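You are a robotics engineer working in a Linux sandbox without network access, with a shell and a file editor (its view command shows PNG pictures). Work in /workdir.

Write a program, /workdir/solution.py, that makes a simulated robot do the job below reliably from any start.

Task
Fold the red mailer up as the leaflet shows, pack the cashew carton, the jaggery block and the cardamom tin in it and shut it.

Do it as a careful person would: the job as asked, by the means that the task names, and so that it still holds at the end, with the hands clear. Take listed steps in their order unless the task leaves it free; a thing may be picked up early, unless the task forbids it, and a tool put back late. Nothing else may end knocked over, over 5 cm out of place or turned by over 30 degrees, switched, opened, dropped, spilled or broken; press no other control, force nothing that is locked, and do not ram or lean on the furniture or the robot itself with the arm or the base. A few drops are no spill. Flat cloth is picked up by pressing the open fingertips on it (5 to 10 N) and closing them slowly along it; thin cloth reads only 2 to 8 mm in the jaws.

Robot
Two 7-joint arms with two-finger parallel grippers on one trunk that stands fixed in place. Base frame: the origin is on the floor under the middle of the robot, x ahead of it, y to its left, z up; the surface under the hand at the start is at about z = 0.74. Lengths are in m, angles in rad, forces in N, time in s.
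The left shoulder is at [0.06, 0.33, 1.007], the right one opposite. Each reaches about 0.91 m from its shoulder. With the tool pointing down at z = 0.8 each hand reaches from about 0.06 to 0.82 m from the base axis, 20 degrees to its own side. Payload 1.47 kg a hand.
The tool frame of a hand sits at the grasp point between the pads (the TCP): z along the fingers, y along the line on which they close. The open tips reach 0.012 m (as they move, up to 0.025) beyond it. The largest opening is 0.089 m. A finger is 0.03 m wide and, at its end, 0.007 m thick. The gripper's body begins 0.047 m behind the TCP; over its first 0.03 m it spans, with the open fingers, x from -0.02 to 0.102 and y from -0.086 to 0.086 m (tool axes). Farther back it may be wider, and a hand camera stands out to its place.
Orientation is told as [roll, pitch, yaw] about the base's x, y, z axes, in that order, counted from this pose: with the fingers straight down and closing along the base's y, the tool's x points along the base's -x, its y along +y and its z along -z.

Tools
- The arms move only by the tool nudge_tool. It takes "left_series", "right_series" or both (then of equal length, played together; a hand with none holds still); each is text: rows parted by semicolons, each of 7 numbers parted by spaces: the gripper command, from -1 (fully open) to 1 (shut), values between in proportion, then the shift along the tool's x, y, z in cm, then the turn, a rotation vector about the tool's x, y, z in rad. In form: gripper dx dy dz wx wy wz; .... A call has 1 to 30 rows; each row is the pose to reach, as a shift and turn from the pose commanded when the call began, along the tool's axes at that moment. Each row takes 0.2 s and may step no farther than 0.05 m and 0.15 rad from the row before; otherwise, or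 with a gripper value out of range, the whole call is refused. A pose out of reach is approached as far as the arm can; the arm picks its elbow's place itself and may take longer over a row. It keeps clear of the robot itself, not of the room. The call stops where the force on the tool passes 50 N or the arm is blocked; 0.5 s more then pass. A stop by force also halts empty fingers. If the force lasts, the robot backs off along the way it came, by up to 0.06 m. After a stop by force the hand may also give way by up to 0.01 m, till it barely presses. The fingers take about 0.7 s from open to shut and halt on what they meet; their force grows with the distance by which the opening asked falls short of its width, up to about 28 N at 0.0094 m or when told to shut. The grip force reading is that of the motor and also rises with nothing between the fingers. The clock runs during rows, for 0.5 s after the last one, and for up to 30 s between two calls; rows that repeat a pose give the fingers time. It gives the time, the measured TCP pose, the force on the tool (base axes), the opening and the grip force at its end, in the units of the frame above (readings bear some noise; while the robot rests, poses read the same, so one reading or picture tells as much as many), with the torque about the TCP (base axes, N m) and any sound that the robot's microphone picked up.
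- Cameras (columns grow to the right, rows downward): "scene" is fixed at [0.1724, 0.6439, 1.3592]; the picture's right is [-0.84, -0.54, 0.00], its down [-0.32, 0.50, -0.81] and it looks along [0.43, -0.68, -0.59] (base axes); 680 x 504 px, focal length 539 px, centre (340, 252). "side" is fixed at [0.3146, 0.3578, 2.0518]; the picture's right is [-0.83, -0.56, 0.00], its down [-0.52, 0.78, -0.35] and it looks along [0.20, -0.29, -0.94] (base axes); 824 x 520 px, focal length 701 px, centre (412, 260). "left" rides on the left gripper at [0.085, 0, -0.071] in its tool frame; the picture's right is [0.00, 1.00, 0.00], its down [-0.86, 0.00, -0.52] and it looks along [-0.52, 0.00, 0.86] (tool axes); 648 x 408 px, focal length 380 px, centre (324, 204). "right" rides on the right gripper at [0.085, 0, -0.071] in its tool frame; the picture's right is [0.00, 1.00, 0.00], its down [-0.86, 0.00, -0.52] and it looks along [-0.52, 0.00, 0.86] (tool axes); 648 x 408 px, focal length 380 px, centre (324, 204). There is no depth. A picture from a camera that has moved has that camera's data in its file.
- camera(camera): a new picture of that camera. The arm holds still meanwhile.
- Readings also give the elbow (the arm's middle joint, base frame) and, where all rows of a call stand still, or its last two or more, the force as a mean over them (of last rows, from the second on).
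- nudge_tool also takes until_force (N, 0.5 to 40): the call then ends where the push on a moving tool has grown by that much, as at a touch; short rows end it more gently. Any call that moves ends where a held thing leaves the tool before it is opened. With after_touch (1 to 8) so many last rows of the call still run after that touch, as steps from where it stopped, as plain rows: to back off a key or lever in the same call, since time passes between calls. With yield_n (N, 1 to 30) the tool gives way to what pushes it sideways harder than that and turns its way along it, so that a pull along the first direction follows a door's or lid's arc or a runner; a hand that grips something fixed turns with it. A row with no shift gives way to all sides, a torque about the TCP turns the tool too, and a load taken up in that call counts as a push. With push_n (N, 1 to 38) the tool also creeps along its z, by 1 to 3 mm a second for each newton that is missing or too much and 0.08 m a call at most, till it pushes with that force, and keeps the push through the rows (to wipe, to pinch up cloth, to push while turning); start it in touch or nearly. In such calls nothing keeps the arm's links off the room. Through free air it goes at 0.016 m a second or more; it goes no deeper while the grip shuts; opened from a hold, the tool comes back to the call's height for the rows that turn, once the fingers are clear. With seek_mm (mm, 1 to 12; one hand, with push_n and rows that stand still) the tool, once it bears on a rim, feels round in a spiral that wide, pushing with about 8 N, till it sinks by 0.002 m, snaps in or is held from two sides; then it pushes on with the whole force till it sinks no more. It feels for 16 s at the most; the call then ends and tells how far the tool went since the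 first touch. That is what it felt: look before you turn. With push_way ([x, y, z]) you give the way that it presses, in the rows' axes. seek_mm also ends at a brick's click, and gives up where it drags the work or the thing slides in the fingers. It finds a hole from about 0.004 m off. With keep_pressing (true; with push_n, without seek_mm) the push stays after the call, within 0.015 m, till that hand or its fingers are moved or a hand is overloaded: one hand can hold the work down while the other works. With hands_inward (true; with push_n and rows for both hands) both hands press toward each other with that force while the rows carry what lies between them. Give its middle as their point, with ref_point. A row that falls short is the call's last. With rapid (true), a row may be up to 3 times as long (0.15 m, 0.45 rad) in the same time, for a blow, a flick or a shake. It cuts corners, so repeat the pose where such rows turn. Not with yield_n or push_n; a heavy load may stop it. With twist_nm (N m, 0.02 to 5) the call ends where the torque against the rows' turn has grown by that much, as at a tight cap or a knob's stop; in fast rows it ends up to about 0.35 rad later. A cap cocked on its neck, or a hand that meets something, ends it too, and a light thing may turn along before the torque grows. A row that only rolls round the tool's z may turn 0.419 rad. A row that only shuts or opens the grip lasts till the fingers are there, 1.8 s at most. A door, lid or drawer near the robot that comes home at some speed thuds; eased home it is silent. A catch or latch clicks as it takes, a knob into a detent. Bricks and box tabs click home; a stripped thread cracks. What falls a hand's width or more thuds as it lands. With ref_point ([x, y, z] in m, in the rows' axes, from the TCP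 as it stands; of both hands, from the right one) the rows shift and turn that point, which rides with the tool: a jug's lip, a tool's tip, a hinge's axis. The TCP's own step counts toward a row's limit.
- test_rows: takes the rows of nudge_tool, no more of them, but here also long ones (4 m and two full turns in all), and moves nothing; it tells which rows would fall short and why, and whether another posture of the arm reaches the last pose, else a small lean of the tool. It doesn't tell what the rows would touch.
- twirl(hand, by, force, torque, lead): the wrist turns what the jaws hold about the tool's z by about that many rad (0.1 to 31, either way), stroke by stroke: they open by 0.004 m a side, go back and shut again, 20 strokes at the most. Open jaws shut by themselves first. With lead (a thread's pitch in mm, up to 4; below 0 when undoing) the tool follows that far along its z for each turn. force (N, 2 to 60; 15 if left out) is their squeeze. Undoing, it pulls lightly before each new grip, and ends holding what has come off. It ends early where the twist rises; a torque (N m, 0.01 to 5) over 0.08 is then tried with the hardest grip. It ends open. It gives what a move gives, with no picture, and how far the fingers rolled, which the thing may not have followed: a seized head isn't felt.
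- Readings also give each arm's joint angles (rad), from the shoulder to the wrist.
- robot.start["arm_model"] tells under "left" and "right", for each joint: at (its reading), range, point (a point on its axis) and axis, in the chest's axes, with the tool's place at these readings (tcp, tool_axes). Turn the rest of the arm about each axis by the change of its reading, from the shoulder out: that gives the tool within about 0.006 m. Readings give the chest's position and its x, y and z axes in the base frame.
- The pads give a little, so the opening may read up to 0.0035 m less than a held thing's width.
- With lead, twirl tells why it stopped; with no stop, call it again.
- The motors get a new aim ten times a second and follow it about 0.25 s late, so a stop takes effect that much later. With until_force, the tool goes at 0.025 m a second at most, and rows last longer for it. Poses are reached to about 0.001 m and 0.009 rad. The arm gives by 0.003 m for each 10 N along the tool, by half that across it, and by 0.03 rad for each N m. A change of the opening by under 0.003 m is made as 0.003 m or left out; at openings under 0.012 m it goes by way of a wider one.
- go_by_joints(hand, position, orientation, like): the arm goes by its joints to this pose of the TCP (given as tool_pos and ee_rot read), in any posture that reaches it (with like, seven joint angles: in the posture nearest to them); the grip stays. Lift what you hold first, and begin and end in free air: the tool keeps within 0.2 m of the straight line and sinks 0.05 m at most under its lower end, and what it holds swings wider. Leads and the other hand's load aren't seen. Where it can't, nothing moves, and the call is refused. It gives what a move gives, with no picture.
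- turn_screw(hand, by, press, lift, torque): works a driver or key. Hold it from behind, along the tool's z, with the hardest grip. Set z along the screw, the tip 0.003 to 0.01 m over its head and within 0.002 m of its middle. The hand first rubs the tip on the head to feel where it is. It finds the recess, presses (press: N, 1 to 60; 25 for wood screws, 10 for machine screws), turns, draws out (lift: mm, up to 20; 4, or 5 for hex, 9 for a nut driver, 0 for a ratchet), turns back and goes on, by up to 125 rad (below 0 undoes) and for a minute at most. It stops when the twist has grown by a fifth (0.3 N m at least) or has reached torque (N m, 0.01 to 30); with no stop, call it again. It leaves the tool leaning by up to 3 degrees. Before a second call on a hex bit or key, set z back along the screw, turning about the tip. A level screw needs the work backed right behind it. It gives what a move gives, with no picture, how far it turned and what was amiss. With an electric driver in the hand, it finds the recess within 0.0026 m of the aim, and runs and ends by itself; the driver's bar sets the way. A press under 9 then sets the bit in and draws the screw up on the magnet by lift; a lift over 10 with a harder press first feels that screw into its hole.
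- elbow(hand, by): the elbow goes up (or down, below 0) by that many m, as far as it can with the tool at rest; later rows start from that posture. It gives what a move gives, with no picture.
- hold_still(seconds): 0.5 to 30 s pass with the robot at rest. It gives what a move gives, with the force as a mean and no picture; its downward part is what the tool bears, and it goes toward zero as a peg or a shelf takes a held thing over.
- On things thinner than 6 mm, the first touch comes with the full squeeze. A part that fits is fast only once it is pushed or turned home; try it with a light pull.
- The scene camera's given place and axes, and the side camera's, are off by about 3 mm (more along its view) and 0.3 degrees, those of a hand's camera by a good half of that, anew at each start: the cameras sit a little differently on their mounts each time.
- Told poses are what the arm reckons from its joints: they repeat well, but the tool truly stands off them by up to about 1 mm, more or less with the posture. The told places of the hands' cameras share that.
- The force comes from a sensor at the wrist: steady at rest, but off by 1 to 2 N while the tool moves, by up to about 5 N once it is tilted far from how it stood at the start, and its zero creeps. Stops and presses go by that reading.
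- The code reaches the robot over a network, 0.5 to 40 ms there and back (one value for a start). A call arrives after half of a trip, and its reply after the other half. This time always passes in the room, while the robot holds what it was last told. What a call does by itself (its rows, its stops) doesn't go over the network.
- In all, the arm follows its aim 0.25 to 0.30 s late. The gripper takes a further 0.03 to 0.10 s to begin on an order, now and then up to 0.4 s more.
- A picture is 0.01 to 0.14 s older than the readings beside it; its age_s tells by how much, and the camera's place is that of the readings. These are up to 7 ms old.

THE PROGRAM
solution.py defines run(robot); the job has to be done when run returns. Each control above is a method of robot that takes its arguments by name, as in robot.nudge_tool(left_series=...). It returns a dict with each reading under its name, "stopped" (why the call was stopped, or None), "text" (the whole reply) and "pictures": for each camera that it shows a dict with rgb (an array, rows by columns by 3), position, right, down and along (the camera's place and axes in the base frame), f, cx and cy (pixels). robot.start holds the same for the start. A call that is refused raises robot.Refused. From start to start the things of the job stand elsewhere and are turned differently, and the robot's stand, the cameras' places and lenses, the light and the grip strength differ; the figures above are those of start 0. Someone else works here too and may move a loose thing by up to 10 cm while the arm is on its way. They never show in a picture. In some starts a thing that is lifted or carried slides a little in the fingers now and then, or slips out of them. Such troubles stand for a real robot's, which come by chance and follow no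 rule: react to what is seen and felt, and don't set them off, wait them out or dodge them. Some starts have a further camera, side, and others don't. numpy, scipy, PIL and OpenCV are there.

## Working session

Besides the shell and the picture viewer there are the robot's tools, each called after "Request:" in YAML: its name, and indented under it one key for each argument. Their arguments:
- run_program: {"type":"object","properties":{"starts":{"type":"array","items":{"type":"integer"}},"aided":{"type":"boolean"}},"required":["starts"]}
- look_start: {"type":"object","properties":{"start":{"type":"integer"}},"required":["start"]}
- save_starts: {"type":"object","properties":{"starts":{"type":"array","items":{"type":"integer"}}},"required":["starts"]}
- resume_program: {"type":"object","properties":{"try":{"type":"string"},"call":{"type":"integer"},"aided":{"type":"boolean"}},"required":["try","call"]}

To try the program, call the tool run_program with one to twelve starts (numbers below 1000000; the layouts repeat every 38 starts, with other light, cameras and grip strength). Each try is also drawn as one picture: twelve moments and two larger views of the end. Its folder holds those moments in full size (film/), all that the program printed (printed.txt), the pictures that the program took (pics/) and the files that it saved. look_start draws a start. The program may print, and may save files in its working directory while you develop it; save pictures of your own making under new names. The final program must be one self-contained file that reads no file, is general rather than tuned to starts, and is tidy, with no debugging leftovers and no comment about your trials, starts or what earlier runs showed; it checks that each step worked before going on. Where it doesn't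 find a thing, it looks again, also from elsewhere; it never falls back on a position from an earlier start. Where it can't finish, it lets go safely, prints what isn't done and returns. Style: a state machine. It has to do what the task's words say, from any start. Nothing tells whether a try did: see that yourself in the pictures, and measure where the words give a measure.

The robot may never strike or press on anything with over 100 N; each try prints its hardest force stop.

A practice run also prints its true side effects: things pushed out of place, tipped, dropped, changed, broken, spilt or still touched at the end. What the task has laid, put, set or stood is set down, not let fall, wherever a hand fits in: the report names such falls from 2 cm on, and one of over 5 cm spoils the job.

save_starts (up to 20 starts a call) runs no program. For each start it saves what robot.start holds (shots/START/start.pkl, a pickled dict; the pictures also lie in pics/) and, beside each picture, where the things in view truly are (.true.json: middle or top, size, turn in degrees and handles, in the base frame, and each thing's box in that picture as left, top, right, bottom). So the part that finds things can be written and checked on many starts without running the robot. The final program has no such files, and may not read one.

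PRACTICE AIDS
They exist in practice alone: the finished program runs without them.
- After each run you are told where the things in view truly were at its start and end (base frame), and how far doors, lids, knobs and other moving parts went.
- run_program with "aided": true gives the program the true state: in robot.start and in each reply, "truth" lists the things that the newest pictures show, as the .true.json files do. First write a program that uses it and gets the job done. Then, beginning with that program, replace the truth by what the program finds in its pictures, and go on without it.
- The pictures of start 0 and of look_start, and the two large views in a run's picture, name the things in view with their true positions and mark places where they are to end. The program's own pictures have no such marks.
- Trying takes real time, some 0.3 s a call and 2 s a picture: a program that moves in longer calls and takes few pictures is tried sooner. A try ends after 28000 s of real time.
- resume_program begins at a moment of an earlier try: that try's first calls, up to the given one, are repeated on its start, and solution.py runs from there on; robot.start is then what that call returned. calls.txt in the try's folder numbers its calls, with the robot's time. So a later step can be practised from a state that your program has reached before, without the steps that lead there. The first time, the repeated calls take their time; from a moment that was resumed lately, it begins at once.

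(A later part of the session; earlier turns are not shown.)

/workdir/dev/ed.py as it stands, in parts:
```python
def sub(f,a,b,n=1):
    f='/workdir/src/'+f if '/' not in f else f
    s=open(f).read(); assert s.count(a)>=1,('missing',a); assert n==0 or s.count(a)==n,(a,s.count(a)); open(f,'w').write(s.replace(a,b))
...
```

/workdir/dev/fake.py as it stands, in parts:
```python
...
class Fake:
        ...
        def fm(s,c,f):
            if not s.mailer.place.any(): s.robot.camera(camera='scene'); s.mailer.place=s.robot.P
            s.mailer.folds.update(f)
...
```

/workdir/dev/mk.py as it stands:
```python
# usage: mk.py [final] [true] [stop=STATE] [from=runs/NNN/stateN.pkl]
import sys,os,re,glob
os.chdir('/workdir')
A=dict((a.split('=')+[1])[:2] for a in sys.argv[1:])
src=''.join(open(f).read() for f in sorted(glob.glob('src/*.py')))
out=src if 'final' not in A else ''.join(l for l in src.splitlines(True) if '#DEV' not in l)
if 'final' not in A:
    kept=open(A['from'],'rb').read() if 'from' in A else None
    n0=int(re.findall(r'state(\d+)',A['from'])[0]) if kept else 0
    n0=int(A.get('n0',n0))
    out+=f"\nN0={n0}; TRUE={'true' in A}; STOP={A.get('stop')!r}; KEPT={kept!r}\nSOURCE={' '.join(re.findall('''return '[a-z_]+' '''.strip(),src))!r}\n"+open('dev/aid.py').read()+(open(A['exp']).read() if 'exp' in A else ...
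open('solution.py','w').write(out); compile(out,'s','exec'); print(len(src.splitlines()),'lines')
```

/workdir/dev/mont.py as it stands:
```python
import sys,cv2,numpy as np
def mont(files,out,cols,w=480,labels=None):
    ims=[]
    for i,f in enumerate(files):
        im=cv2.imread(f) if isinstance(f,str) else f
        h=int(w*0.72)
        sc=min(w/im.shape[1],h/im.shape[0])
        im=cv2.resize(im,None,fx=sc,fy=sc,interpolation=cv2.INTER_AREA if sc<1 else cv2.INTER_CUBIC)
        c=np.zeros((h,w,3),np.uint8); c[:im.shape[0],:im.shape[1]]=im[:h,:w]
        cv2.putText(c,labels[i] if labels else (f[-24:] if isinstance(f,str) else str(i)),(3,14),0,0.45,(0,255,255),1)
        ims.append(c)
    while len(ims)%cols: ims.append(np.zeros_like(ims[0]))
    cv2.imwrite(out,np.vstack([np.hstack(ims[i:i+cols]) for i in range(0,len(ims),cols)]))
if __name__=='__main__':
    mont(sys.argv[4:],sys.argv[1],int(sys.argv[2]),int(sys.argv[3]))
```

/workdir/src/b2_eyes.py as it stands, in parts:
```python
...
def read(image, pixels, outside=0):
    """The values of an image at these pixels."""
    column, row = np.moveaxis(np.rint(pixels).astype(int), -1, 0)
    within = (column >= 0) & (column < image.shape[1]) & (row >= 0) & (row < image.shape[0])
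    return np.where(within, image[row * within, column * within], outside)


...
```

```bash
cd /workdir && sed -n 1,360p src/d_job.py
```

```text
# ---------------------------------------------------------------- folding moves

class Flap:
    """A panel as one hand folds it: by its far edge, `radius` from the crease at `hinge`.

    `way` is where the flat panel extends; `face` is how far ahead of and above the middle
    of the fingertips they meet the card.
    """

    def __init__(self, hand, hinge, way, radius, face, roll, out=0.0):
        self.hand, self.hinge, self.way, self.radius = hand, vec(*hinge, 0), vec(*way, 0), radius
        self.face, self.roll, self.out = face, roll, out

    def at(self, along, z):
        p = self.hand.leaned(pose(*(self.hinge + self.way * (along + self.face[0])), self.roll, self.out))
        return p + pose(z=max(z, dip(p) + 2))

    def behind(self, angle):
        """The pose that pushes the panel to this angle."""
        depth, slack = np.interp(angle, [20, 90], [22, 11]), np.interp(angle, [20, 45], [3, 0])
        radius = self.radius - (np.interp(angle, [90, 130], [depth, max(depth, self.radius - 115)]) if angle > 90 else 0)
        height = CARD / 2 + radius * sin(angle) - (depth if angle <= 90 else CARD / 2 * cos(angle))
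        return self.at(radius * cos(angle) + CARD / 2 * sin(angle) + slack, height - self.face[1])

    def arc(self, start, end, pace):
        """Poses that follow the edge from where the hand is, `pace` apart."""
        first = self.hand.aim()
        return [first + pose(*self.radius * (self.way * (cos(a) - cos(start)) + UP * (sin(a) - sin(start))))
                for a in steps(start, end, np.degrees(pace / self.radius))]

    def stroke(self, force, height, angle):
        """Push against the panel's edge, which lies this high, and lift it to this angle by friction."""
        hand, start = self.hand, np.degrees(np.arcsin(height / self.radius))
        along, z = self.radius * cos(start), max(height - 15, 0)
        hand.move(self.at(along + 14, z + 45), self.at(along + 8, z + 15))
        hand.move(self.at(along + 8, z) + pose(z=3), step=10)
        if height <= 15:
            hand.touch(10, 2)
        hand.shift(*-4 * self.way + UP * min(0.3, hand.give(-force * self.way)[2] - 0.5), step=5)
        hand.push(-force * self.way, *[hand.aim()] * 5)
        miss = (hand.here() - self.at(along, 0))[:3] @ self.way
        check(abs(miss) < 9 and hand.force() @ self.way > force / 2, 'the edge is not where it was seen')
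        hand.push(-force * self.way, *self.arc(start, angle, 4))

    def pry(self, angle):
        """Lift the flat panel to this angle, stroke after stroke until the fingers still feel it there."""
        for attempt in range(5):
            self.stroke(13, min(attempt, 1) * 5, angle)
            if self.hand.force() @ self.way > 1.6:
                return
            self.leave(angle)
        raise Failed('the edge keeps slipping off the fingers')

    def leave(self, angle):
        self.hand.shift(*self.way * (24 + self.radius * (1 - cos(angle))))
        self.hand.settle()

    def crease(self, start, end, seconds):
        """Bend the panel well past upright and hold it there, so that it springs back less."""
        self.hand.move(*map(self.behind, [start, *steps(start, end, 6)]))
        self.hand.wait(seconds)
        self.hand.move(*map(self.behind, steps(end, 55, 9)))


def behind_ear(end, angle):
    """The pose that pushes the front (end -1) or back (end 1) ear to this angle."""
    along, height, wall = 38, 24, 80
    return pose(SIDE + along * cos(angle) + CARD / 2 * sin(angle) + 12.7,
                end * (HALF_DEPTH + height * cos(wall) - along * sin(angle) * sin(wall) + 9 * cos(angle)),
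                height * sin(wall) + along * sin(angle) * cos(wall) - 6.6,
                270, 32, -np.interp(angle, [10, 60], [0, 18]) * (end > 0))


def at_wall(x, z, gap):
    """Over a side wall, leaning so that the palm can press on its top."""
    return pose(x, 14, z, away=-20, gap=gap)


def astride_wall(angle):
    """One finger backs the outer wall; the other rolls the inner wall over to this angle from flat."""
    along = np.interp(angle, [100, 180, 220, 245], [28, 42, 50, 62])
    top = 45 + angle / 2
    inner = STRIP + 6.8 * cos(top) + along * cos(angle) + CARD / 2 * sin(angle)
    inner += np.interp(angle, [170, 190], [PAD_THICKNESS, 0])
    outer = np.interp(angle, [100, 180, 195, 215, 240], [160, 125, 118, 100, 98])
    z = WALL + CARD / 2 + 6.8 * sin(top) + along * sin(angle) - CARD / 2 * cos(angle)
    return at_wall((inner + outer) / 2, z + 4, outer - inner)


def holding_wing(fold, tilt, gap=0.0):
    return pose(LID_SIDE + 42 * cos(fold), *on_lid(tilt, 76, 42 * sin(fold)),
                90 + fold, 15 * cos(fold), -12 * sin(fold) - tilt, gap)


def holding_tuck(tilt, fold, gap=0.0):
    return pose(52, *on_tuck(tilt, fold, 44), 270 - tilt - fold, 90, 0, gap)


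def over_lid(y, z, lean, gap):
    """With the fingers closing along the mailer's depth and their lower corners at this height."""
    return pose(14, y, z + PAD_WIDTH / 2 * sin(25), 90, 25, -lean, gap)


def astride_tuck(tilt, fold, along, lean):
    """One fingertip is on the tuck flap, that far along it, and the other one on the lid."""
    tip = vec(*on_tuck(tilt, fold, along, CARD / 2))
    across, normal = vec(cos(lean), sin(lean)), vec(cos(tilt), sin(tilt))
    gap = np.clip((on_lid(tilt, 0, -CARD / 2) - tip) @ normal / (across @ normal), 30 if fold > 90 else 55, 85)
    return over_lid(*tip + across * gap / 2, lean, gap)


def finished(side):
    """The folds of a finished side wall."""
    return {f'{side} {name}': angle for name, angle in (('wall', 90), ('top', 84), ('inner', 96), ('front ear', 90), ('back ear', 90))}


SIDE_VIEW = pose(125, -15, 150, 270, 25)
BACK_VIEW = pose(170, 70, 190, 270, 15)
FRONT_VIEW = pose(100, -70, 200, 0, 0, -8)
INSIDE_VIEW = pose(0, 0, 172, 0, 0, -3, FULL_GAP)
BOX_PLAN = along_outline(PANELS['base'].outline, 20)
FLAT_PLAN = np.vstack([along_outline(panel.outline, 20) for panel in PANELS.values()])


# ---------------------------------------------------------------- the job

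Stage = namedtuple('Stage', 'tries folds undone')  # folds: what a trouble may have left half done
UNFOLDED, UNSHUT = 'the mailer is not folded up, packed or shut', 'the mailer is not shut'
LID_FLAPS = ('left wing', 'right wing', 'tuck')
STATES = {
    'survey': Stage(4, (), UNFOLDED),
    'raise_front': Stage(4, (), UNFOLDED),
    'square_up': Stage(3, (), UNFOLDED),
    'raise_back': Stage(4, ('base',), UNFOLDED),
    'fold_left_ears': Stage(3, ('left front ear', 'left back ear'), UNFOLDED),
    'fold_right_ears': Stage(3, ('right front ear', 'right back ear'), UNFOLDED),
    'raise_right_wall': Stage(3, finished('right'), UNFOLDED),
    'close_right_wall': Stage(3, finished('right'), UNFOLDED),
    'slide_over': Stage(3, (), UNFOLDED),
    'close_left_wall': Stage(4, finished('left'), UNFOLDED),
    'pack': Stage(10, (), 'the goods are not all packed and the mailer is not shut'),
    'slide_away': Stage(3, (), UNSHUT),
    'fold_wings': Stage(3, LID_FLAPS, UNSHUT),
    'crease_tuck': Stage(3, LID_FLAPS, UNSHUT),
    'shut_lid': Stage(3, LID_FLAPS, UNSHUT)}


class Job:
    """The state machine: each state does one step, checks it and names the next state."""

    def __init__(self, robot):
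        self.robot, self.mailer = robot, Mailer()
        self.eyes = Eyes(robot, self.mailer)
        readings = dict(robot.start)
        self.hands = self.left, self.right = [Hand(robot, name, self.mailer, readings) for name in ('left', 'right')]
        self.goods, self.board, self.packed = {}, None, []
        self.failures = Counter()

    def run(self, state='survey'):
        troubled = False
        while state != 'done':
            try:
                if troubled and state != 'survey':
                    self.take_stock(STATES[state].folds)
                state, troubled = getattr(self, state)(), False
            except (Failed, self.robot.Refused) as trouble:
                print(f'{state}: {trouble}')
                self.failures[state] += 1
                troubled = True
                self.let_go()
                if self.failures[state] >= STATES[state].tries:
                    print('Not done:', STATES[state].undone)
                    return
        print('The mailer is folded, packed and shut.')

    def let_go(self):
        """Take both hands off the work and put them beside it."""
        for hand in self.hands[::-1]:
            try:
                if hand.pressing:
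                    hand.let_up()
                hand.settle()
                hand.release(45)
                p = hand.aim()
                hand.move(hand.leaned(pose(*p[:2], max(p[2], 150), *p[3:])), step=20)
                hand.move(hand.leaned(pose(*station(0)[:3], *p[3:])))
            except (Failed, self.robot.Refused) as trouble:
                print(f'letting go: {trouble}')

    def take_stock(self, folds):
        """After a trouble, look at the mailer from above on both sides."""
        for hand in self.hands:
            hand.rearrange(hand.home())
        x, y, _ = self.mailer.place
        drive({hand: [hand.leaned(hand.on_bench(hand.sign * x + 130, y - 20, 290, 270))] for hand in self.hands})
        self.look({name: self.mailer.folds[name] for name in folds})

    def look(self, folds=None):
        """Measure the mailer anew, expecting these folds. Returns how far it had moved."""
        before = self.mailer.place
        self.eyes.find_mailer(folds or {})
        return norm((self.mailer.place - before) * (1, 1, 2))

    def clear_path(self, plan, room, depth, yaw, most_right):
        """A way for the mailer's plan to a place that leaves `room` free of the goods board."""
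        def clearance(points, place):
            return -max(cv2.pointPolygonTest(self.board, tuple(p), True) for p in placed(points, place))

        start = self.mailer.place
        least = min(12, clearance(plan, start) - 2)
        for x in np.arange(most_right, -400, -10):
            goal = vec(x, depth, yaw)
            for bulge in (0, 30, 60, 90) if clearance(room, goal) > 12 else ():
                path = [start + (goal - start) * t - vec(bulge * sin(180 * t), 0, 0) for t in steps(0, 1, 0.1)]
                if all(clearance(plan, place) > least for place in path):
                    return path
        raise Failed('no room for the mailer beside the goods')

    def survey(self):
        for hand in self.hands:
            hand.rearrange(hand.on_bench(*vec(200, 390, 290) + self.failures['survey'] * vec(-40, 50, 20), gap=hand.gap))
        self.goods, self.board = self.eyes.find_everything()
        return 'raise_front'

    def raise_front(self):
        x, y, yaw = self.mailer.place
        faces_right = yaw > 0.6 * np.degrees(np.arctan2(-x, y))
        folder, holder = self.hands[::-1] if faces_right else self.hands
        edge = Flap(folder, (-27, -HALF_DEPTH), (0, -1), WALL, (15, 0), 180)
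        spot = pose(60, 22, 10, 180, 28)
        for _ in range(3):
            drive({holder: [holder.leaned(spot) + pose(50, 30, 90)], folder: [edge.at(WALL + 14, 130)]})
            if self.look() < 15:
                break
        holder.move(holder.leaned(spot) + pose(z=25))
        holder.hold_down(holder.leaned(spot), 38)
        check(self.look() < 15, 'the mailer has moved')
        if self.mailer.folds['front'] < 16:
            edge.pry(50)
            edge.leave(50)
        wall = Flap(folder, (55, -HALF_DEPTH), (0, -1), WALL, (15, 0), 180)
        folder.move(wall.at(WALL + 8, 45), wall.at(WALL + 8, 4), step=20)
        wall.crease(20, 140, 8 + 8 * self.failures['raise_front'])
        folder.move(folder.leaned(pose(55, -100, 110, 180)), folder.leaned(pose(70, -10, 210, 180)))
        holder.let_up()
        holder.move(holder.leaned(pose(170, 60, 170, 180, 10)))
        self.look({'front': 78})
        check(self.mailer.folds['front'] > 62, 'the front wall does not stay up')
        return 'square_up'

    def square_up(self):
        """Slide the mailer by its front wall to where both hands can work on it."""
        hand, place = self.left, self.mailer.place
        depth = max(np.clip(place[1], 480, 510), placed(FLAT_PLAN, place)[:, 1].min() + 55)
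        room = np.vstack([FLAT_PLAN, [(275, -20), (275, 0), (275, 20)]])
        path = self.clear_path(FLAT_PLAN, room, depth, 0, -110)
        grip = pose(25, -HALF_DEPTH, 35, 90)
        self.right.untwist()
        self.right.move(self.right.on_bench(190, 470, 200, 90))
        hand.untwist()
        hand.move(grip + pose(0, -9, 60, gap=60))
        hand.move(grip + pose(0, -9, gap=60), step=20)
        hand.pinch(grip)
        check(1.5 < hand.opening() < 6, 'the front wall is not between the fingers')
        hand.carry(path)
        hand.release(75)
        return 'raise_back'

    def raise_back(self):
        """The back wall is lifted by the far edge of a lid wing, which gives the longest lever."""
        left, right = self.hands
        folds = self.mailer.folds
        edge = Flap(left, (108, HALF_DEPTH), (0, 1), 167, (PAD_THICKNESS, 0), 290)
        left.park(270)
        drive({left: [BACK_VIEW], right: [pose(110, 0, 130, 90, 22, gap=30)]})
        self.look()
        self.hold_base(right, 90, 28)
        folds['base'] = 0
        self.look()
        for attempt in range(6):
            height = max(WALL * sin(folds['back']) + 99 * sin(folds['back'] + folds['lid']), 0)
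            if height > 52:
                break
            check(attempt < 5, 'the back wall does not come off the table')
            left.move(edge.at(185, 120))
            edge.stroke(8.5, height, 42)
            if height > 7:
                left.move(*[p + pose(z=-4, roll=-12, out=8) * min(1, i / 4) for i, p in enumerate(edge.arc(42, 80, 10), 1)])
                left.move(edge.at(120, 130))
            left.move(edge.at(185, 110), BACK_VIEW)
            self.look({'back': 24 if height > 7 else 8, 'lid': 2})
        right.let_up()
        drive({right: [pose(152, -5, 45, 90, 40), pose(152, -8, 30, 180, 45)],
               left: [edge.at(150, 150), edge.at(185, 110), edge.at(185, 60)]})
        right.hold_down(pose(150, -15, 0, 180, 45), 20)
        Flap(left, (106, HALF_DEPTH), (0, 1), 169, (11.5, 8), 278, 8).crease(20, 145, 8 + 8 * self.failures['raise_back'])
        right.let_up()
        drive({right: [pose(160, -10, 110, 180, 45)], left: [pose(200, 160, 140, 270), pose(200, 0, 150, 270, 25), SIDE_VIEW]})
        self.look({'back': 73, 'lid': 8})
        check(folds['back'] > 60, 'the back wall does not stay up')
        return 'fold_left_ears'

    def hold_base(self, hand, roll, force):
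        spot = hand.leaned(pose(25, -3, 10, roll, 22, gap=30), (1, 0))
        hand.move(spot + pose(z=85), spot + pose(z=25), step=30)
        hand.settle()
        hand.hold_down(spot, force)

    def fold_ears(self, hand):
        """Bend both ears of this side in until they stay there; the other hand holds the base."""
        ears = {f'{hand.name} back ear': 1, f'{hand.name} front ear': -1}
        for seconds in (4, 10):
            for end in [end for name, end in ears.items() if self.mailer.folds[name] < 72]:
                start = behind_ear(end, 0)
                hand.move(pose(200, 0, 110, 270, 32), start + pose(55, 25 * end, 60), start + pose(10, 22 * end),
                          *[behind_ear(end, angle) for angle in np.linspace(0, 158, 12)])
                hand.wait(seconds)
                hand.move(*[behind_ear(end, angle) for angle in (125, 92, 60)], behind_ear(end, 60) + pose(50, 0, 70))
            hand.move(SIDE_VIEW)
            self.look(dict.fromkeys(ears, 86))
            if all(self.mailer.folds[name] >= 72 for name in ears):
                return
        raise Failed('an ear does not stay in')

    def fold_left_ears(self):
        self.left.park(270)
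        self.right.park(90)
        self.hold_base(self.right, 90, 18)
        self.fold_ears(self.left)
        self.right.let_up()
        self.right.move(pose(25, -3, 100, 90, 22))
        return 'fold_right_ears'

    def fold_right_ears(self):
        self.right.park(270)
        self.left.park(270)
        self.hold_base(self.left, 270, 36)
        self.fold_ears(self.right)
        return 'raise_right_wall'

    def raise_strip(self, hand):
        """Pry the inner wall off the table, pinch it and haul the outer wall up by it."""
        def hauling(angle, gap=0.0):
            return pose(94 + 74 * cos(angle), -8, 30 + 71 * sin(angle), away=-angle / 18, gap=gap)

        folds = self.mailer.folds
        wall, top, inner = (f'{hand.name} {name}' for name in ('wall', 'top', 'inner'))
        if folds[wall] > 25:
            hand.park(0)
            return
        if folds[top] + folds[inner] < 35:
            edge = Flap(hand, (163, 0), (1, 0), 72, (15, 0), 90)
            hand.park(90)
            edge.pry(45)
            hand.move(pose(200, 0, 50, 90), pose(162, 0, 50, 90), step=12)
            hand.move(pose(240, 0, 50, 90), pose(240, 0, 85, 90))
        else:
            hand.park(0)
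```

```bash
cd /workdir && sed -n 361,710p src/d_job.py
```

```text
        hand.move(pose(192, -8, 85, gap=85))
        hand.move(pose(192, -8, 7, gap=85), pose(186, -8, 7, gap=82), pose(177, -8, 26, gap=60),
                  hauling(0, 20), hauling(0), hauling(0), step=20)
        check(1.5 < hand.opening() < 8, 'the inner wall is not between the fingers')
        hand.move(*map(hauling, steps(0, 82, 8)))
        hand.move(hauling(82, 40), hauling(55, 60), hauling(55, 60) + pose(z=55), pose(190, -60, 170))
        self.look({wall: 36, inner: 43})
        check(folds[wall] > 25, f'the {wall} did not come up')

    def roll_wall(self, hand, halfway=lambda: None):
        """Roll the inner wall over the ears and squeeze it until its tabs click into their slots."""
        if self.mailer.folds[f'{hand.name} top'] + self.mailer.folds[f'{hand.name} inner'] < 90:
            hand.move(at_wall(250, 140, 65) + pose(roll=15), at_wall(250, 59, 65) + pose(roll=15), at_wall(170, 84, 65),
                      *map(astride_wall, np.linspace(100, 200, 11)))
        else:  # already creased: the outer finger pushes the wall up under the inner one
            hand.move(*[at_wall(x, z, 80) + pose(out=35) for x, z in ((140, 140), (140, 55), (68, 70))], astride_wall(205))
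        halfway()
        hand.clicks = 0
        hand.move(*map(astride_wall, steps(200, 245, 4.5)))
        hand.pinching = True
        for gap in (30, 21, 9, 0):
            hand.move(*[at_wall(95.3 - max(gap + 2, 10.5) / 2, 15, gap)] * 2, step=2)
        self.press_tabs(hand)
        hand.pinching = False
        hand.move(at_wall(SIDE, 18, 13), step=5)
        p = at_wall(SIDE, 18, 36) if hand.clicks >= 2 else at_wall(SIDE - 15, 18, 71)
        hand.move(p, p, p + pose(0, -20, 85), step=25)
        check(hand.clicks >= 2, f'the tabs of the {hand.name} wall did not click home')
        self.mailer.folds.update(finished(hand.name))

    def press_tabs(self, hand):
        """The palm presses the wall down while the fingers work its foot to and fro over the slots."""
        stiffness = 1.2
        wiggle = [(36, 10.3), (36, 7), (38, 10.3), (38, 7), (38, 0), (38, 13), (40, 7), (40, 10.3), (10, 7), (36, 7)]
        for force, gap in [(20, 7), (28, 7), (34, 7)] + 4 * wiggle:
            if hand.clicks >= 2:
                return
            lead = force / stiffness
            try:
                hand.move(*[at_wall(SIDE, 15, gap) + pose(*hand.give(-lead * UP) * vec(0.7, 0.6, 1))] * 2, step=3)
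            except Stopped:
                stiffness *= 1.2
            else:
                if force > 10:
                    stiffness = max(hand.force()[2] / lead, 0.8 * stiffness, 0.5)

    def is_closed(self, side):
        """Only a wall that is held by its tabs stands upright."""
        closed = self.mailer.folds[f'{side} wall'] > 78
        if closed:
            self.mailer.folds.update(finished(side))
        return closed

    def raise_right_wall(self):
        if not self.left.pressing:
            self.hold_base(self.left, 270, 36)
        self.raise_strip(self.right)
        self.left.let_up()
        self.left.move(pose(20, -3, 110, 270, 22), pose(0, -10, 170, 270, 10))
        self.look()
        return 'close_right_wall'

    def close_right_wall(self):
        """The left hand draws the left ears down, which stands both end walls up, while the right one rolls."""
        hand = self.left

        def draw(gap, depth, force):
            hand.move(opened(hand.aim(), gap) - pose(z=depth), step=1)
            hand.push(-force * UP, *[hand.aim()] * 4)

        if self.is_closed('right'):
            return 'slide_over'
        self.right.park(15, 65)
        hand.move(pose(SIDE, 0, 150, 270, gap=72), pose(SIDE, 0, 95, 270, gap=72))
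        hand.move(pose(SIDE, 0, 78, 270, gap=72), step=10)
        check(hand.touch(15, 3), 'the fingers did not meet the ears')
        draw(72, 0, 9)
        draw(48, 4, 7)
        self.roll_wall(self.right, lambda: draw(26, 6, 9))
        self.right.move(FRONT_VIEW + pose(60))
        hand.let_up()
        hand.move(pose(SIDE, 0, 130, 270), SIDE_VIEW)
        self.look({'front': 87, 'back': 87, 'right wall': 90})
        check(self.is_closed('right'), 'the right wall has sprung open')
        return 'slide_over'

    def hold_right_wall(self, lean=5):
        hand = self.right
        grip = hand.leaned(pose(SIDE, -8, 36, away=-lean), (0, -1))
        hand.park(0, 40)
        hand.move(opened(grip, 40) + pose(z=64))
        hand.settle()
        hand.pinch(grip)
        check(7 < hand.opening() < 13, 'the right wall is not between the fingers')

    def slide_over(self):
        """Use the room that the right side has left, and go on holding the mailer by that wall."""
        plan = along_outline([(-235, -60), (95, -60), (95, 60), (-235, 60)], 20)
        room = along_outline([(0, -60), (215, -60), (215, 125), (0, 125)], 20)
        path = self.clear_path(plan, room, self.mailer.place[1], 4, -80)
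        self.left.park(180)
        self.hold_right_wall()
        self.right.carry(path)
        self.look()
        return 'close_left_wall'

    def close_left_wall(self):
        if not self.is_closed('left'):
            if not self.right.pinching:
                self.left.park(180)
                self.hold_right_wall()
            self.raise_strip(self.left)
            self.roll_wall(self.left)
            self.right.release()
        drive({hand: [FRONT_VIEW] for hand in self.hands})
        self.look({'front': 90, 'back': 90, 'left wall': 90})
        check(self.is_closed('left'), 'the left wall has sprung open')
        return 'pack'

    def in_mailer(self, name):
        """Where one of the goods lies in the mailer and how it is turned from how it should lie, or None."""
        x, y, _ = self.right.local(self.goods[name][:3])
        half = GOODS[name].symmetry / 2
        if abs(x) < SIDE and abs(y) < HALF_DEPTH:
            return vec(x, y, (self.goods[name][3] - self.mailer.yaw - 90 + half) % (2 * half) - half)

    def is_placed(self, name):
        """Whether it lies where it leaves room for the other goods and for the lid's flaps."""
        good, place = GOODS[name], self.in_mailer(name)
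        return place is not None and np.all(np.abs(place - (good.spot[0], good.spot[1] + good.slide, 0)) < 9)

    def grasp_for(self, name):
        """How to take one of the goods, and whether it can go into the mailer in that grip."""
        hand, good = self.right, GOODS[name]
        tip, gap = hand.local(self.goods[name][:3]), good.size[1] + 26
        if self.in_mailer(name) is not None:
            return pose(*tip, -self.in_mailer(name)[2], -tip[0] / 4, -12 - max(tip[1], 0) / 3, gap - 14), True
        rolls = (self.mailer.yaw - self.goods[name][3] + 90) % good.symmetry + np.arange(-180, 270, good.symmetry)
        rolls = rolls[(rolls > -8) & (rolls < 262)]

        def leaning(roll, lean):
            return pose(*tip, roll, -lean * sin(roll), -lean * cos(roll), gap)

        if hand.reaches(leaning(rolls[0], good.lean)):
            return leaning(rolls[0], good.lean), True
        choices = [leaning(roll, sign * lean) for lean in range(0, 46, 3) for roll in rolls for sign in (1, -1)]
        grasp = next(filter(hand.reaches, choices), None)
        check(grasp is not None, f'the {name} is out of reach')
        return grasp, False

    def travel(self, p):
        """Take the right hand to p, round the upright lid."""
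        hand = self.right
        if (hand.aim()[0] < 180) != (p[0] < 180):
            hand.move(pose(225, -45, max(p[2], hand.aim()[2], 150), 0, 0, -8, hand.gap))
        hand.move(p)

    def locate(self, name):
        """Find one of the goods: from above where it was, else from higher up and elsewhere. Returns how far it had moved."""
        hand, before = self.right, self.goods[name]
        x, y, _ = hand.local(before[:3])
        close = INSIDE_VIEW if self.in_mailer(name) is not None else pose(x, y + 35 * (x > 200), 120, gap=FULL_GAP)
        for view in (close, pose(max(x, 225), y - 40, 270, gap=FULL_GAP), INSIDE_VIEW, pose(170, -90, 250, gap=FULL_GAP)):
            self.travel(hand.leaned(view))
            place = self.eyes.find_good(name, before, self.eyes.views(['right'] if view is close else CAMERAS))
            if place is not None:
                self.goods[name] = place
                return norm((place - before)[:2])
        raise Failed(f'the {name} is not to be seen')

    def pick(self, name):
        """Take one of the goods. Tells whether it can go into the mailer in this grip."""
        hand, width = self.right, GOODS[name].size[1]
        for _ in range(4):
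            grasp, final = self.grasp_for(name)
            self.travel(drawn_back(grasp, 95))
            hand.move(drawn_back(grasp, 45), step=25)
            place = self.eyes.find_good(name, self.goods[name], self.eyes.views(['right']))
            if self.in_mailer(name) is not None or place is not None and norm((place - self.goods[name])[:2]) < 8:
                break
            hand.move(drawn_back(grasp, 95))
            self.locate(name)
        grasp, final = self.grasp_for(name)
        hand.move(drawn_back(grasp, 45), drawn_back(grasp, 22), step=20)
        check(not hand.move(grasp, step=5, until_force=6), f'the fingers do not get round the {name}')
        hand.move(opened(grasp, width + 6), step=5)
        hand.move(*[opened(grasp, width - 5)] * 2)
        check(-3.5 < hand.opening() - width < 7, f'the {name} is not between the fingers')
        hand.loaded = True
        return final

    def set_down(self, p, slide=0):
        hand = self.right
        hand.move(p + pose(z=26), step=15)
        hand.move(p - pose(z=12), step=4, until_force=3)
        hand.loaded = False
        p = hand.here() + pose(0, slide, 1)
        hand.move(p, step=4)
        p = opened(p, hand.opening() + 9)
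        hand.move(p, p)
        hand.move(drawn_back(p, 100), step=20)

    def pack(self):
        name = next((name for name in GOODS if name not in self.packed), None)
        if name is None:
            return 'slide_away'
        hand, good = self.right, GOODS[name]
        hand.park(0, FULL_GAP)
        self.left.park(270)
        self.left.move(pose(170, -15, 170, 270, 22))
        for _ in range(3):
            if self.locate(name) < 20:
                break
        if not self.is_placed(name):
            if not self.pick(name):
                self.bring_nearer(name)
                check(self.pick(name), f'the {name} lies too far away')
            hand.move(hand.aim() + pose(z=30), step=15)
            if self.in_mailer(name) is None:
                hand.move(pose(205, -40, 50, 0, 0, -good.lean, hand.gap), step=30)
                self.look()
                hand.move(*[pose(*point, 0, out, -good.lean, hand.gap) for *point, out in
                            ((205, -40, 102, 0), (good.spot[0] * 0.7, min(good.spot[1], -10), 102, -good.spot[0] / 4))], step=30)
            spot = pose(*good.spot, CARD + good.size[2] / 2 + 3, 0, -good.spot[0] / 4, -good.lean, hand.gap)
            self.goods[name][:2] = placed(good.spot, self.mailer.place)
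            self.set_down(spot, good.slide)
            self.travel(INSIDE_VIEW)
            self.look()
            self.locate(name)
            check(self.is_placed(name), f'the {name} does not lie in its place')
        self.packed.append(name)
        return 'pack'

    def bring_nearer(self, name):
        """Put what the hand holds where it can be taken in a better grip."""
        hand, spot = self.right, self.free_spot(name)
        goal = pose(*hand.local(spot), *hand.aim()[3:])
        hand.move(hand.aim() + pose(z=35), goal + pose(z=35), step=25)
        self.goods[name][:3] = spot
        self.set_down(goal)
        hand.untwist()
        self.locate(name)

    def free_spot(self, name):
        """The place on the goods board that is nearest to the right arm and clear of the other goods."""
        ends = (self.board[[0, 2]] + self.board[[1, 3]]) / 2
        others = [place[:2] for other, place in self.goods.items() if other != name and other not in self.packed]
        spots = [spot for spot in np.linspace(*ends, 15)[2:-2] if all(norm(spot - other) > 88 for other in others)]
        check(spots, 'no free place on the goods board')
        return vec(*min(spots, key=lambda spot: norm(spot - self.right.shoulder[:2])), BOARD[2] + GOODS[name].size[2] / 2)

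    def slide_away(self):
        """Make room in front of the mailer for the wrists, which will come forward with the lid."""
        x, _, yaw = self.mailer.place
        self.hold_right_wall(20)
        self.right.carry(self.clear_path(BOX_PLAN, BOX_PLAN, 565, yaw, x))
        self.right.release()
        return 'fold_lid'

    def fold_wings(self):
        """Both hands fold the wings in and bring the lid down until they are between the side walls."""
        def both(*poses):
            drive(dict.fromkeys(self.hands, poses))

        folds = self.mailer.folds
        for hand in self.hands:
            hand.park(90, 60)
        both(holding_wing(0, 0, 60) + pose(50, -12, 30))
        self.look()
        starts = {hand: vec(folds[hand.name + ' wing'], folds['back'] + folds['lid'] - 90) for hand in self.hands}
        grips = {hand: holding_wing(*start, 60 - start[0] / 3) for hand, start in starts.items()}
        drive({hand: [drawn_back(p, 35), p, *[opened(p, 0)] * 3] for hand, p in grips.items()}, step=20)
        check(all(1.5 < hand.opening() < 6 for hand in self.hands), 'a wing is not between the fingers')
        drive({hand: [holding_wing(*angles) for angles in np.linspace(start, (97, max(start[1], 0)), 16)[1:]]
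               for hand, start in starts.items()})
        both(*[holding_wing(97, tilt) for tilt in steps(max(starts[self.left][1], 0), 35, 5)])
        check(all(norm(hand.force()) < 12 for hand in self.hands), 'a wing is caught on its wall')
        folds.update({'lid': 35, 'left wing': 88, 'right wing': 88})
        self.left.pinching = True
        self.leave_wing(self.right)
        return 'crease_tuck'

    def leave_wing(self, hand):
        p = holding_wing(92, self.mailer.folds['lid'], 20)
        hand.pinching = False
        hand.move(p, p, drawn_back(p, 34), drawn_back(p, 34) + pose(65, 0, 20), pose(190, -30, 170, 180, 0, -5))

    def crease_tuck(self):
        hand, folds = self.right, self.mailer.folds
        if min(folds['left wing'], folds['right wing']) < 75:
            return 'fold_wings'
        start = folds['lid'], folds['tuck']
        hand.park(180)
        hand.move(drawn_back(holding_tuck(*start, 50), 70))
        hand.move(holding_tuck(*start, 50), *[holding_tuck(*start)] * 3, step=25)
        check(1.5 < hand.opening() < 6, 'the tuck flap is not between the fingers')
        if self.left.pinching:
            self.leave_wing(self.left)
        self.back_up_mailer()
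        hand.move(*[holding_tuck(*angles) for angles in [*steps(start, (55, 30), 5), *steps((55, 30), (52, 98), 7)]])
        hand.wait(4)
        hand.move(*[holding_tuck(*angles) for angles in steps((52, 98), (38 if start[0] < 50 else 24, 58), 6)])
        check(hand.opening() > 1.5, 'the tuck flap slipped out of the fingers')
        hand.release(60)
        hand.move(pose(110, -25, 205, 130, 45, 0, 55))
        self.look({'lid': 36, 'tuck': 55})
        check(self.tuck_is_ready(), 'the lid and its tuck flap do not stay as they were bent')
        return 'shut_lid'

    def tuck_is_ready(self):
        return self.mailer.folds['lid'] < 55 and self.mailer.folds['lid'] + self.mailer.folds['tuck'] > 70

    def back_up_mailer(self):
        """Set the left fingers behind the back wall, so that the mailer cannot slide away."""
        stop = pose(0, HALF_DEPTH + 15.5, 45, 180, 42, 20)
        if norm(self.left.aim() - stop) > 40:
            self.left.park(180)
            self.left.move(pose(165, 0, 140, 180), pose(150, 110, 100, 180, 30, 20), stop + pose(0, 25))
        self.left.move(stop, step=6)

    def shut_lid(self):
        """One finger bends the tuck flap in behind the front wall while the other brings the lid down."""
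        hand, folds = self.right, self.mailer.folds
        stages = [(33, 30, 50, 0), (39, 70, 48, 0), (44, 95, 42, 6), (50, 112, 38, 12), (60, 117, 33, 12), (72, 110, 18, 6)]
        tucked = folds['lid'] > 55 and folds['tuck'] > 78
        if not tucked and not self.tuck_is_ready():
            return 'crease_tuck'
        self.back_up_mailer()
        hand.move(astride_tuck(*stages[0]) + pose(z=10))
        hand.settle()
        if not tucked:
            hand.move(*[astride_tuck(*stage) for a, b in zip(stages, stages[1:]) for stage in np.linspace(a, b, 5)[1:]])
        hand.move(over_lid(-44, 84, -2, 36), over_lid(-52, 84, -12, 44), step=5)
        hand.touch(30 + 12 * self.failures['shut_lid'], 25)
        lowest = hand.here()[2] - dip(hand.here())
        hand.shift(z=85)
        drive({hand: [FRONT_VIEW], self.left: [self.left.aim() + pose(40, 30, 50), pose(170, 40, 170, 200, 20), SIDE_VIEW]})
        folds.update({'lid': 90, 'tuck': 89})
        self.look()
        check(lowest < WALL + 7 and folds['lid'] > 84, 'the lid is not down')
        return 'done'


def run(robot):
    Job(robot).run()
```

```bash
cd /workdir && cat dev/aid.py dev/fake.py dev/vis.py dev/ed.py; ls shots | head -50; ls runs | tail -12
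```

```text
# ======== development only
import pickle, sys
np.set_printoptions(precision=2,suppress=True,linewidth=200)
TN={'front':'front wall','back':'back wall','lid':'lid','tuck':'tuck flap'}
SH={'front':'F','back':'B','lid':'L','tuck':'K'}
for sd in ('left','right'):
    for a,b,c in (('front ear','front ear','fe'),('back ear','back ear','be'),('wall','outer wall','O'),('top','wall top','T'),('inner','inner wall','I'),('wing','lid wing','W')):
        TN[f'{sd} {a}']=f'{sd} {b}'; SH[f'{sd} {a}']=sd[0]+c
LOG=open('log.txt','w')
class Spy:
    def __init__(s,robot):
        s.r=robot; s.start=dict(robot.start); s.Refused=robot.Refused; s.n=N0; s.T={}; s.now=robot.start.get('time_s') or 0; s.note(robot.start); s.job=None; s.said={}; s.A={}; s.P=None
        if 'left_tool_pos' not in s.start: s.start.update(s.hold_still(seconds=0.5))
    def note(s,rep):
        s.now=rep.get('time_s') or s.now
        for x in rep.get('truth') or []: s.T[x['name']]=dict(x,t=s.n)
    def __getattr__(s,k):
        f=getattr(s.r,k)
        def g(**kw):
            s.n+=1; rep=f(**kw); s.note(rep)
            if s.job is None: return rep
            fr=sys._getframe(1); where=[]
            while fr:
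                if fr.f_code.co_name not in ('run','move','drive','<module>','shift','<lambda>','g') and fr.f_code.co_filename==g.__code__.co_filename: where.append(f'{fr.f_code.co_name}')
                fr=fr.f_back
            o=f'[{s.n}] {s.now:.0f}s '+'<'.join(where[:2])+' '
            p=s.place(); s.P=s.P if p is None else p; s.A.update(s.angles())
            if k=='camera':
                pic=dict(rep['pictures'][kw['camera']]); del pic['rgb']
                pickle.dump(dict(pic=pic,cam=kw['camera'],place=s.P,folds=dict(s.A),T=dict(s.T),where=where,belief=(s.job.mailer.place,dict(s.job.mailer.folds)),look=getattr(s,'look_id',None) if 'look_id' in s.__dict__ else None),open(f'cam{s.n:04d}.pkl','wb')); o+=kw['camera']+' '
            else:
                s.job.left.readings.update(rep)
                for h in s.job.hands:
                    if h.name+'_series' in kw or kw.get('hand')==h.name:
                        g0=h.gap; h.gap=h.opening(); q=h.here(); h.gap=g0
                        o+=f"{h.name[0]}{np.round(q[:3],1)}{np.round(q[3:6]).astype(int)} F{np.round(h.force(),1)} w{h.opening():.1f} q{np.round(h.readings[h.name+'_joint angles'],1)} "
                extra=[l for l in rep['text'].split('\n') if not l.startswith(('left_','right_','left joints allow','right joints allow','time_s','chest','stops so far'))]
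                o+=' '.join('TOUCH' if 'as much as was asked' in e else 'LEFTTOOL' if 'left the tool' in e else '!!'+e[:200] for e in extra)+' '
            if p is not None:
                d=turned(z=s.job.mailer.yaw).T@(p-s.job.mailer.place); o+=f"m{np.round(d).astype(int)} "
                if s.fresh('red mailer') and s.T['red mailer']['tilt']: o+=f"tilt{s.T['red mailer']['tilt']} "
            for n in GOODS:
                if s.fresh(n) and s.P is not None:
                    q=turned(z=s.P[2]).T@(to_bench(s.T[n]['centre'])-vec(*s.P[:2],0))
                    if norm(q[:2])<110 and q[2]<60 and norm(q-s.said.get(n,0))>1.5: o+=f"{n[:3]}{np.round(q).astype(int)}{(s.T[n]['yaw']+135-s.P[2])%90-45:.0f} "; s.said[n]=q
            for n,a in s.A.items():
                if abs(a-s.said.get(n,0))>=2.5: o+=f"{SH[n]}={a:.0f} "; s.said[n]=a
            LOG.write(' '.join(o.split()).replace('[ ','[').replace(' ]',']')+'\n'); LOG.flush()
            return rep
        return g
    def fresh(s,n): return n in s.T and s.T[n]['t']>=s.n
    def place(s):
        T=s.T
        L={'red mailer right outer wall':(93.3,0),'red mailer left outer wall':(-93.3,0),'red mailer front wall':(0,-59),'red mailer back wall':(0,59),'red mailer':(0,0)}
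        ns=[n for n in L if s.fresh(n)]
        if len(ns)<2: return None
        A=np.array([L[n] for n in ns]); B=np.array([to_bench(T[n].get('pivot',T[n]['centre']))[:2] for n in ns])
        A0=A-A.mean(0);B0=B-B.mean(0)
        yaw=np.degrees(np.arctan2((A0[:,0]*B0[:,1]-A0[:,1]*B0[:,0]).sum(),(A0*B0).sum()))
        return vec(*(B.mean(0)-turned(z=yaw)[:2,:2]@A.mean(0)),yaw)
    def angles(s):
        A={n:s.T['red mailer '+t]['now'] for n,t in TN.items() if s.fresh('red mailer '+t)}
        if s.P is None: return A
        def loc(n): return turned(z=s.P[2]).T@(to_bench(s.T['red mailer '+TN[n]]['pivot'])-vec(*s.P[:2],0))
        for n,kids,ax,sg,h in (('back',('lid','left back ear','right back ear'),1,1,59),('front',('left front ear','right front ear'),1,-1,59),('left wall',('left top',),0,-1,93.3),('right wall',('right top',),0,1,93.3)):
            for k in kids:
                if n not in A and k in A: q=loc(k); A[n]=np.degrees(np.arctan2(q[2]-1.4,sg*q[ax]-h))
        return A
_print=print
def print(*a):
    _print(*a); LOG.write('## '+' '.join(map(str,a))+'\n'); LOG.flush()
def run(robot):
    spy=Spy(robot); job=Job(spy); spy.job=job
    E=job.eyes; fm,fg,vw=E.find_mailer,E.find_good,E.views
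    def views(*a):
        spy.look_id=(spy.n,); return vw(*a)
    def find_mailer(folds,*a):
        n=spy.look_id[0] if a else spy.n; M=job.mailer; b=M.place.copy()
        pickle.dump(dict(folds=dict(folds),args=a[1:],belief=(b,dict(M.folds)),mounts=E.mounts,certainty=E.certainty),open(f'look{n:04d}.pkl','wb'))
        try: fm(folds,*a)
        finally:
            o=f"  look{n} s{E.score:.0f} at{np.round(M.place).astype(int)} d{np.round(turned(z=M.yaw).T@(M.place-b),1)} "+' '.join(f"{SH.get(k,'b')}{M.folds[k]:.0f}"+(f"/{spy.A[k]:.0f}" if k in spy.A and abs(spy.A[k]-M.folds[k])>3 else '') for k in dict.fromkeys(('front','back','lid',*folds)))
            if spy.P is not None: o+=f" e{np.round(turned(z=M.yaw).T@(M.place-spy.P),1)}"
            LOG.write('  '+' '.join(o.split())+'\n')
    def find_good(name,near,views):
        p=fg(name,near,views); t=spy.T.get(name)
        o=f"good{spy.look_id[0]} {name[:3]} "+('None' if p is None else f"{np.round(job.right.local(p[:3]),1)} {p[3]-job.mailer.yaw:.0f}"+(f" e{np.round(p[:3]-to_bench(t['centre']),1)}" if t else ''))
        LOG.write('  '+' '.join(o.split())+'\n'); return p
    E.views,E.find_mailer,E.find_good=views,find_mailer,find_good
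    def wrap(name):
        f=getattr(job,name)
        def g():
            LOG.write(f'## >> {name} [{spy.n}] {spy.now:.0f}s\n')
            keep={h.name:{k:v for k,v in vars(h).items() if k not in('robot','mailer','readings')} for h in job.hands}
            keep.update(state=name,mailer=vars(job.mailer),job={k:v for k,v in vars(job).items() if k not in ('robot','mailer','eyes','hands','left','right') and not callable(v)},eyes={k:v for k,v in vars(job.eyes).items() if k not in('robot','mailer','edges') and not callable(v)},A=spy.A)
            pickle.dump(keep,open(f'state{spy.n}.pkl','wb'))
            if name==STOP: return 'done'
            return f()
        setattr(job,name,g)
    for name in STATES: wrap(name)
    state='survey'
    if KEPT:
        keep=pickle.loads(KEPT); state=keep['state']; vars(job.mailer).update(keep['mailer']); vars(job).update(keep['job']); vars(job.eyes).update(keep['eyes']); spy.A=keep['A']; spy.said=dict(spy.A)
        for h in job.hands: vars(h).update(keep[h.name])
    job.run(state)
    if spy.A: print('end',' '.join(f'{SH[n]}={a:.0f}' for n,a in spy.A.items()))
# a kinematic stand-in for the robot: checks row limits and code paths
import sys,pickle,numpy as np,json,glob,os
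from scipy.spatial.transform import Rotation as Ro
sys.path.insert(0,'/workdir/dev'); from summ import truth
class Fake:
    class Refused(Exception): pass
    def __init__(s,n):
        s.start=pickle.load(open(f'/workdir/shots/{n}/start.pkl','rb')); s.start['truth']=list(truth(n).values()); s.r={k:v for k,v in s.start.items() if k not in('pictures','truth')}; s.r['text']=''; s.first=True
    def camera(s,camera):
        s.k=getattr(s,'k',0)+1
        return dict(pictures={camera:s.start['pictures'][camera]},text='',truth=s.start['truth'] if s.k<5 else [])
    def hold_still(s,seconds): s.r['time_s']+=seconds; return dict(s.r)
    def go_by_joints(s,hand,position,orientation,like): s.r[hand+'_tool_pos']=position; s.r[hand+'_ee_rot']=orientation; s.r[hand+'_joint angles']=like; return dict(s.r)
    def nudge_tool(s,**kw):
        D=np.diag([-1.,1,-1])
        for h in ('left','right'):
            if h+'_series' in kw:
                rows=np.array([[float(v) for v in r.split()] for r in kw[h+'_series'].split(';')]); assert len(rows)<=30
                a=np.vstack([np.zeros(7),rows]); assert np.linalg.norm(np.diff(a[:,1:4],axis=0),axis=1).max()<=5,'step'
                R=Ro.from_rotvec(a[:,4:]); assert (R[:-1].inv()*R[1:]).magnitude().max()<=0.15,'turn'
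                A=Ro.from_euler('xyz',s.r[h+'_ee_rot']).as_matrix()@D
                s.r[h+'_tool_pos']=s.r[h+'_tool_pos']+A@rows[-1,1:4]/100; s.r[h+'_ee_rot']=Ro.from_matrix(A@R[-1].as_matrix()@D).as_euler('xyz'); s.r[h+'_gripper_width']=(1-rows[-1,0])*0.0445
        s.r['time_s']+=0.2*len(rows)+0.5; return dict(s.r)
if __name__=='__main__':
    os.makedirs('/tmp/fk',exist_ok=True); os.chdir('/tmp/fk')
    for n in map(int,sys.argv[1:]):
        G={}; exec(compile(open('/workdir/solution.py').read().replace('self.way > 1.6','self.way > -1'),'sol','exec'),G); G['check']=lambda c,m:None
        def fm(s,c,f):
            if not s.mailer.place.any(): s.robot.camera(camera='scene'); s.mailer.place=s.robot.P
            s.mailer.folds.update(f)
        G['TrueEyes'].find_mailer=fm; out=[]; G['_print']=lambda *a:out.append(' '.join(map(str,a)))
        cp=G['Job'].clear_path
        def c2(s,*a):
            p=cp(s,*a); out.append(f'{np.round(s.mailer.place)}->{np.round(p[-1])} bulge {(p[4][0]-(s.mailer.place[0]+p[-1][0])/2):.0f}'); return p
        G['Job'].clear_path=c2
        fs=G['Job'].free_spot; G['Job'].free_spot=lambda s,n:(out.append(n[:3]),fs(s,n))[1]
        G['run'](Fake(n)); print(n,*([o for o in out if not o.startswith(('>>','end','The'))] if len(sys.argv)>2 else out),sum(o.startswith('>> pack') for o in out))
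# offline replay of looks:  vis.py RUNDIR [draw ids...]
import sys,glob,pickle,time,os,types
import numpy as np,cv2
os.chdir('/workdir'); sys.path.insert(0,'dev')
from mont import mont
S=types.ModuleType('S'); sys.modules['S']=S; exec(compile(''.join(open(f).read() for f in sorted(glob.glob('src/*.py'))),'src','exec'),S.__dict__)
np.set_printoptions(precision=1,suppress=True,linewidth=200)
SH={'base':'b','front':'F','back':'B','lid':'L','tuck':'K'}
for sd in ('left','right'):
    for a,c in (('front ear','fe'),('back ear','be'),('wall','O'),('top','T'),('inner','I'),('wing','W')): SH[f'{sd} {a}']=sd[0]+c
def looks(run):
    cams=sorted(glob.glob(f'runs/{run}/cam*.pkl')); pics=sorted([p for p in glob.glob(f'runs/{run}/pics/*.png') if '/000_' not in p],key=lambda p:int(os.path.basename(p).split('_')[0]))
    out={}
    for c,p in zip(cams,pics):
        d=pickle.load(open(c,'rb')); assert d['cam'] in p,(c,p); d['file']=p
        out.setdefault(d['look'][0],[]).append(d)
    return out
class Bot:
    def __init__(s): s.start={'pictures':{}}
    def set(s,ds): s.ds={d['cam']:d for d in ds}; s.start['pictures']=s.ds
    def camera(s,camera): d=s.ds[camera]; return {'pictures':{camera:dict(d['pic'],rgb=cv2.imread(d['file'])[...,::-1])}}
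def draw(eyes,values):
    ims=[]
    for e in eyes.edges:
        v=e.view; im=cv2.resize((255*(np.clip(v.rgb,0,255)/255)**0.7).astype(np.uint8)[...,::-1],None,fx=2,fy=2,interpolation=cv2.INTER_CUBIC)
        for p in e.pixels[:-1]: cv2.circle(im,tuple(np.int32(p*2+1)),0,(255,255,0),-1)
        P,W,O=S.Shape(values).outline(v); _,off,_=e.match(P,W); px=v.pixels(P)
        for p,o in zip(px,off):
            if abs(p).max()<3000: cv2.circle(im,tuple(np.int32(p*2+1)),3,(0,255,0) if o<2.5 else (255,0,255),-1)
        if v.camera in('scene','side'):
            c=np.int32(np.clip(px.mean(0)*2,(350,250),(im.shape[1]-350,im.shape[0]-250))); im=im[c[1]-250:c[1]+250,c[0]-350:c[0]+350]
        ims.append(im)
    return ims
def replay(run,show=(),quiet=False,thr=4):
    bot=Bot(); M=S.Mailer(); E=S.Eyes(bot,M); ims=[]; labels=[]
    for n,ds in looks(run).items():
        d=ds[-1]
        if len(d['look'])<3: continue
        if show and n>max(show): break
        bot.set(ds); _,cams,folds=d['look'][:3]; t=time.time()
        M.place=d['belief'][0].copy()
        for k,v in d['belief'][1].items():
            if abs(M.folds[k]-v)>25 and k not in folds: M.folds[k]=v; folds=dict(folds,**{k:v})
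        try:
            if 'survey' in d['where']: M.place=S.vec(-150,500,0); E.find_mailer(cams,folds,250,180)
            else: E.find_mailer(cams,folds)
        except S.Failed as e: print('FAILED',e)
        err=S.turned(z=M.yaw).T@(M.place-d['place'])
        bad=' '.join(f"{SH[k]}{M.folds[k]:.0f}/{v:.0f}" for k,v in d['folds'].items() if abs(M.folds[k]-v)>thr)
        where=[w for w in d['where'] if w not in('find_mailer','look','find_blank','views')][0]
        if not quiet or bad or abs(err).max()>2: print(f"{run[:3]}/{run[9:]} {n} {where} {''.join(c[0] for c in cams)} e{err} s{E.score:.0f} {time.time()-t:.0f}s {bad}")
        if n in show: k=draw(E,np.r_[M.place,list(M.folds.values())]); ims+=k; labels+=[str(n)]*len(k)
    print(run,'mounts',E.mounts[:2].ravel())
    if ims: mont(ims,'/tmp/v.png',2 if len(ims)<5 else 3,780 if len(ims)<5 else 600,labels)
if __name__=='__main__':
    A=sys.argv[1:]
    for r in [a for a in A if 'start' in a]: replay(r,[int(a) for a in A if a.isdigit()],'q' in A)
def sub(f,a,b,n=1):
    f='/workdir/src/'+f if '/' not in f else f
    s=open(f).read(); assert s.count(a)>=1,('missing',a); assert n==0 or s.count(a)==n,(a,s.count(a)); open(f,'w').write(s.replace(a,b))
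def between(f,a,z,b):
    f='/workdir/src/'+f if '/' not in f else f
    s=open(f).read(); assert s.count(a)==1,(a,s.count(a)); i=s.index(a); j=s.index(z,i+len(a)); open(f,'w').write(s[:i]+b+s[j:])
0
1
10
11
12
13
14
15
16
17
18
19
2
20
21
22
23
24
25
26
27
28
29
3
30
31
32
33
34
35
36
37
4
5
6
7
8
9
047_start34
048_start23
048_start34
048_start4
048_start9
049_start24
049_start34
049_start4
049_start9
050_start4
051_start4
052_start24
```

```bash
cd /workdir && python3 - <<'E'
import sys; sys.path.insert(0,'dev')
from ed import *
sub('d_job.py',"return 'fold_lid'","return 'fold_wings'")
s=open('dev/fake.py').read()
i=s.index("        def fm(s,c,f):"); j=s.index("        cp=G['Job'].clear_path")
s=s[:i]+'''        def fm(s,f,*a):
            s.score=0
            if a: s.mailer.place=s.robot.P.copy()
            s.mailer.folds.update(f)
        G['Eyes'].find_mailer=fm; out=[]; G['_print']=lambda *a:out.append(' '.join(map(str,a)))
        def fg(s,name,near,views):
            if near[2]: return near.copy()
            t=s.robot.T[name]; return np.r_[G['to_bench'](t['centre']),t['yaw']+90]
        G['Eyes'].find_good=fg
'''+s[j:]
open('dev/fake.py','w').write(s)
E
python3 dev/mk.py && python3 dev/fake.py 0; python3 dev/fake.py 2 4 19 9 2>&1 | tail; pip list 2>/dev/null | grep -i -E "flake|lint"
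```

```text
1451 lines
0 [-131.  497.  -27.]->[-110.  497.    0.] bulge 0 [-110.  497.    0.]->[-80. 497.   4.] bulge 0 [-80. 497.   4.]->[-80. 565.   4.] bulge 0 The mailer is folded, packed and shut. end F=0 B=-0 lfe=-0 lbe=0 lO=-0 rfe=-0 rbe=0 rO=-0 rT=0 rI=0 0
2 [-258.  579.  -31.]->[-140.  510.    0.] bulge 0 [-140.  510.    0.]->[-200.  510.    4.] bulge 0 cas [-200.  510.    4.]->[-200.  565.    4.] bulge 0 0
4 [-241.  604.   41.]->[-270.  510.    0.] bulge -30 [-270.  510.    0.]->[-240.  510.    4.] bulge 0 cas [-240.  510.    4.]->[-240.  565.    4.] bulge 0 0
19 [-185.  563.    2.]->[-110.  510.    0.] bulge 0 [-110.  510.    0.]->[-80. 510.   4.] bulge 0 cas car [-80. 510.   4.]->[-80. 565.   4.] bulge 0 0
9 [-206.  394.  -15.]->[-180.  480.    0.] bulge 0 [-180.  480.    0.]->[-130.  480.    4.] bulge 0 [-130.  480.    4.]->[-130.  565.    4.] bulge 0 0
```

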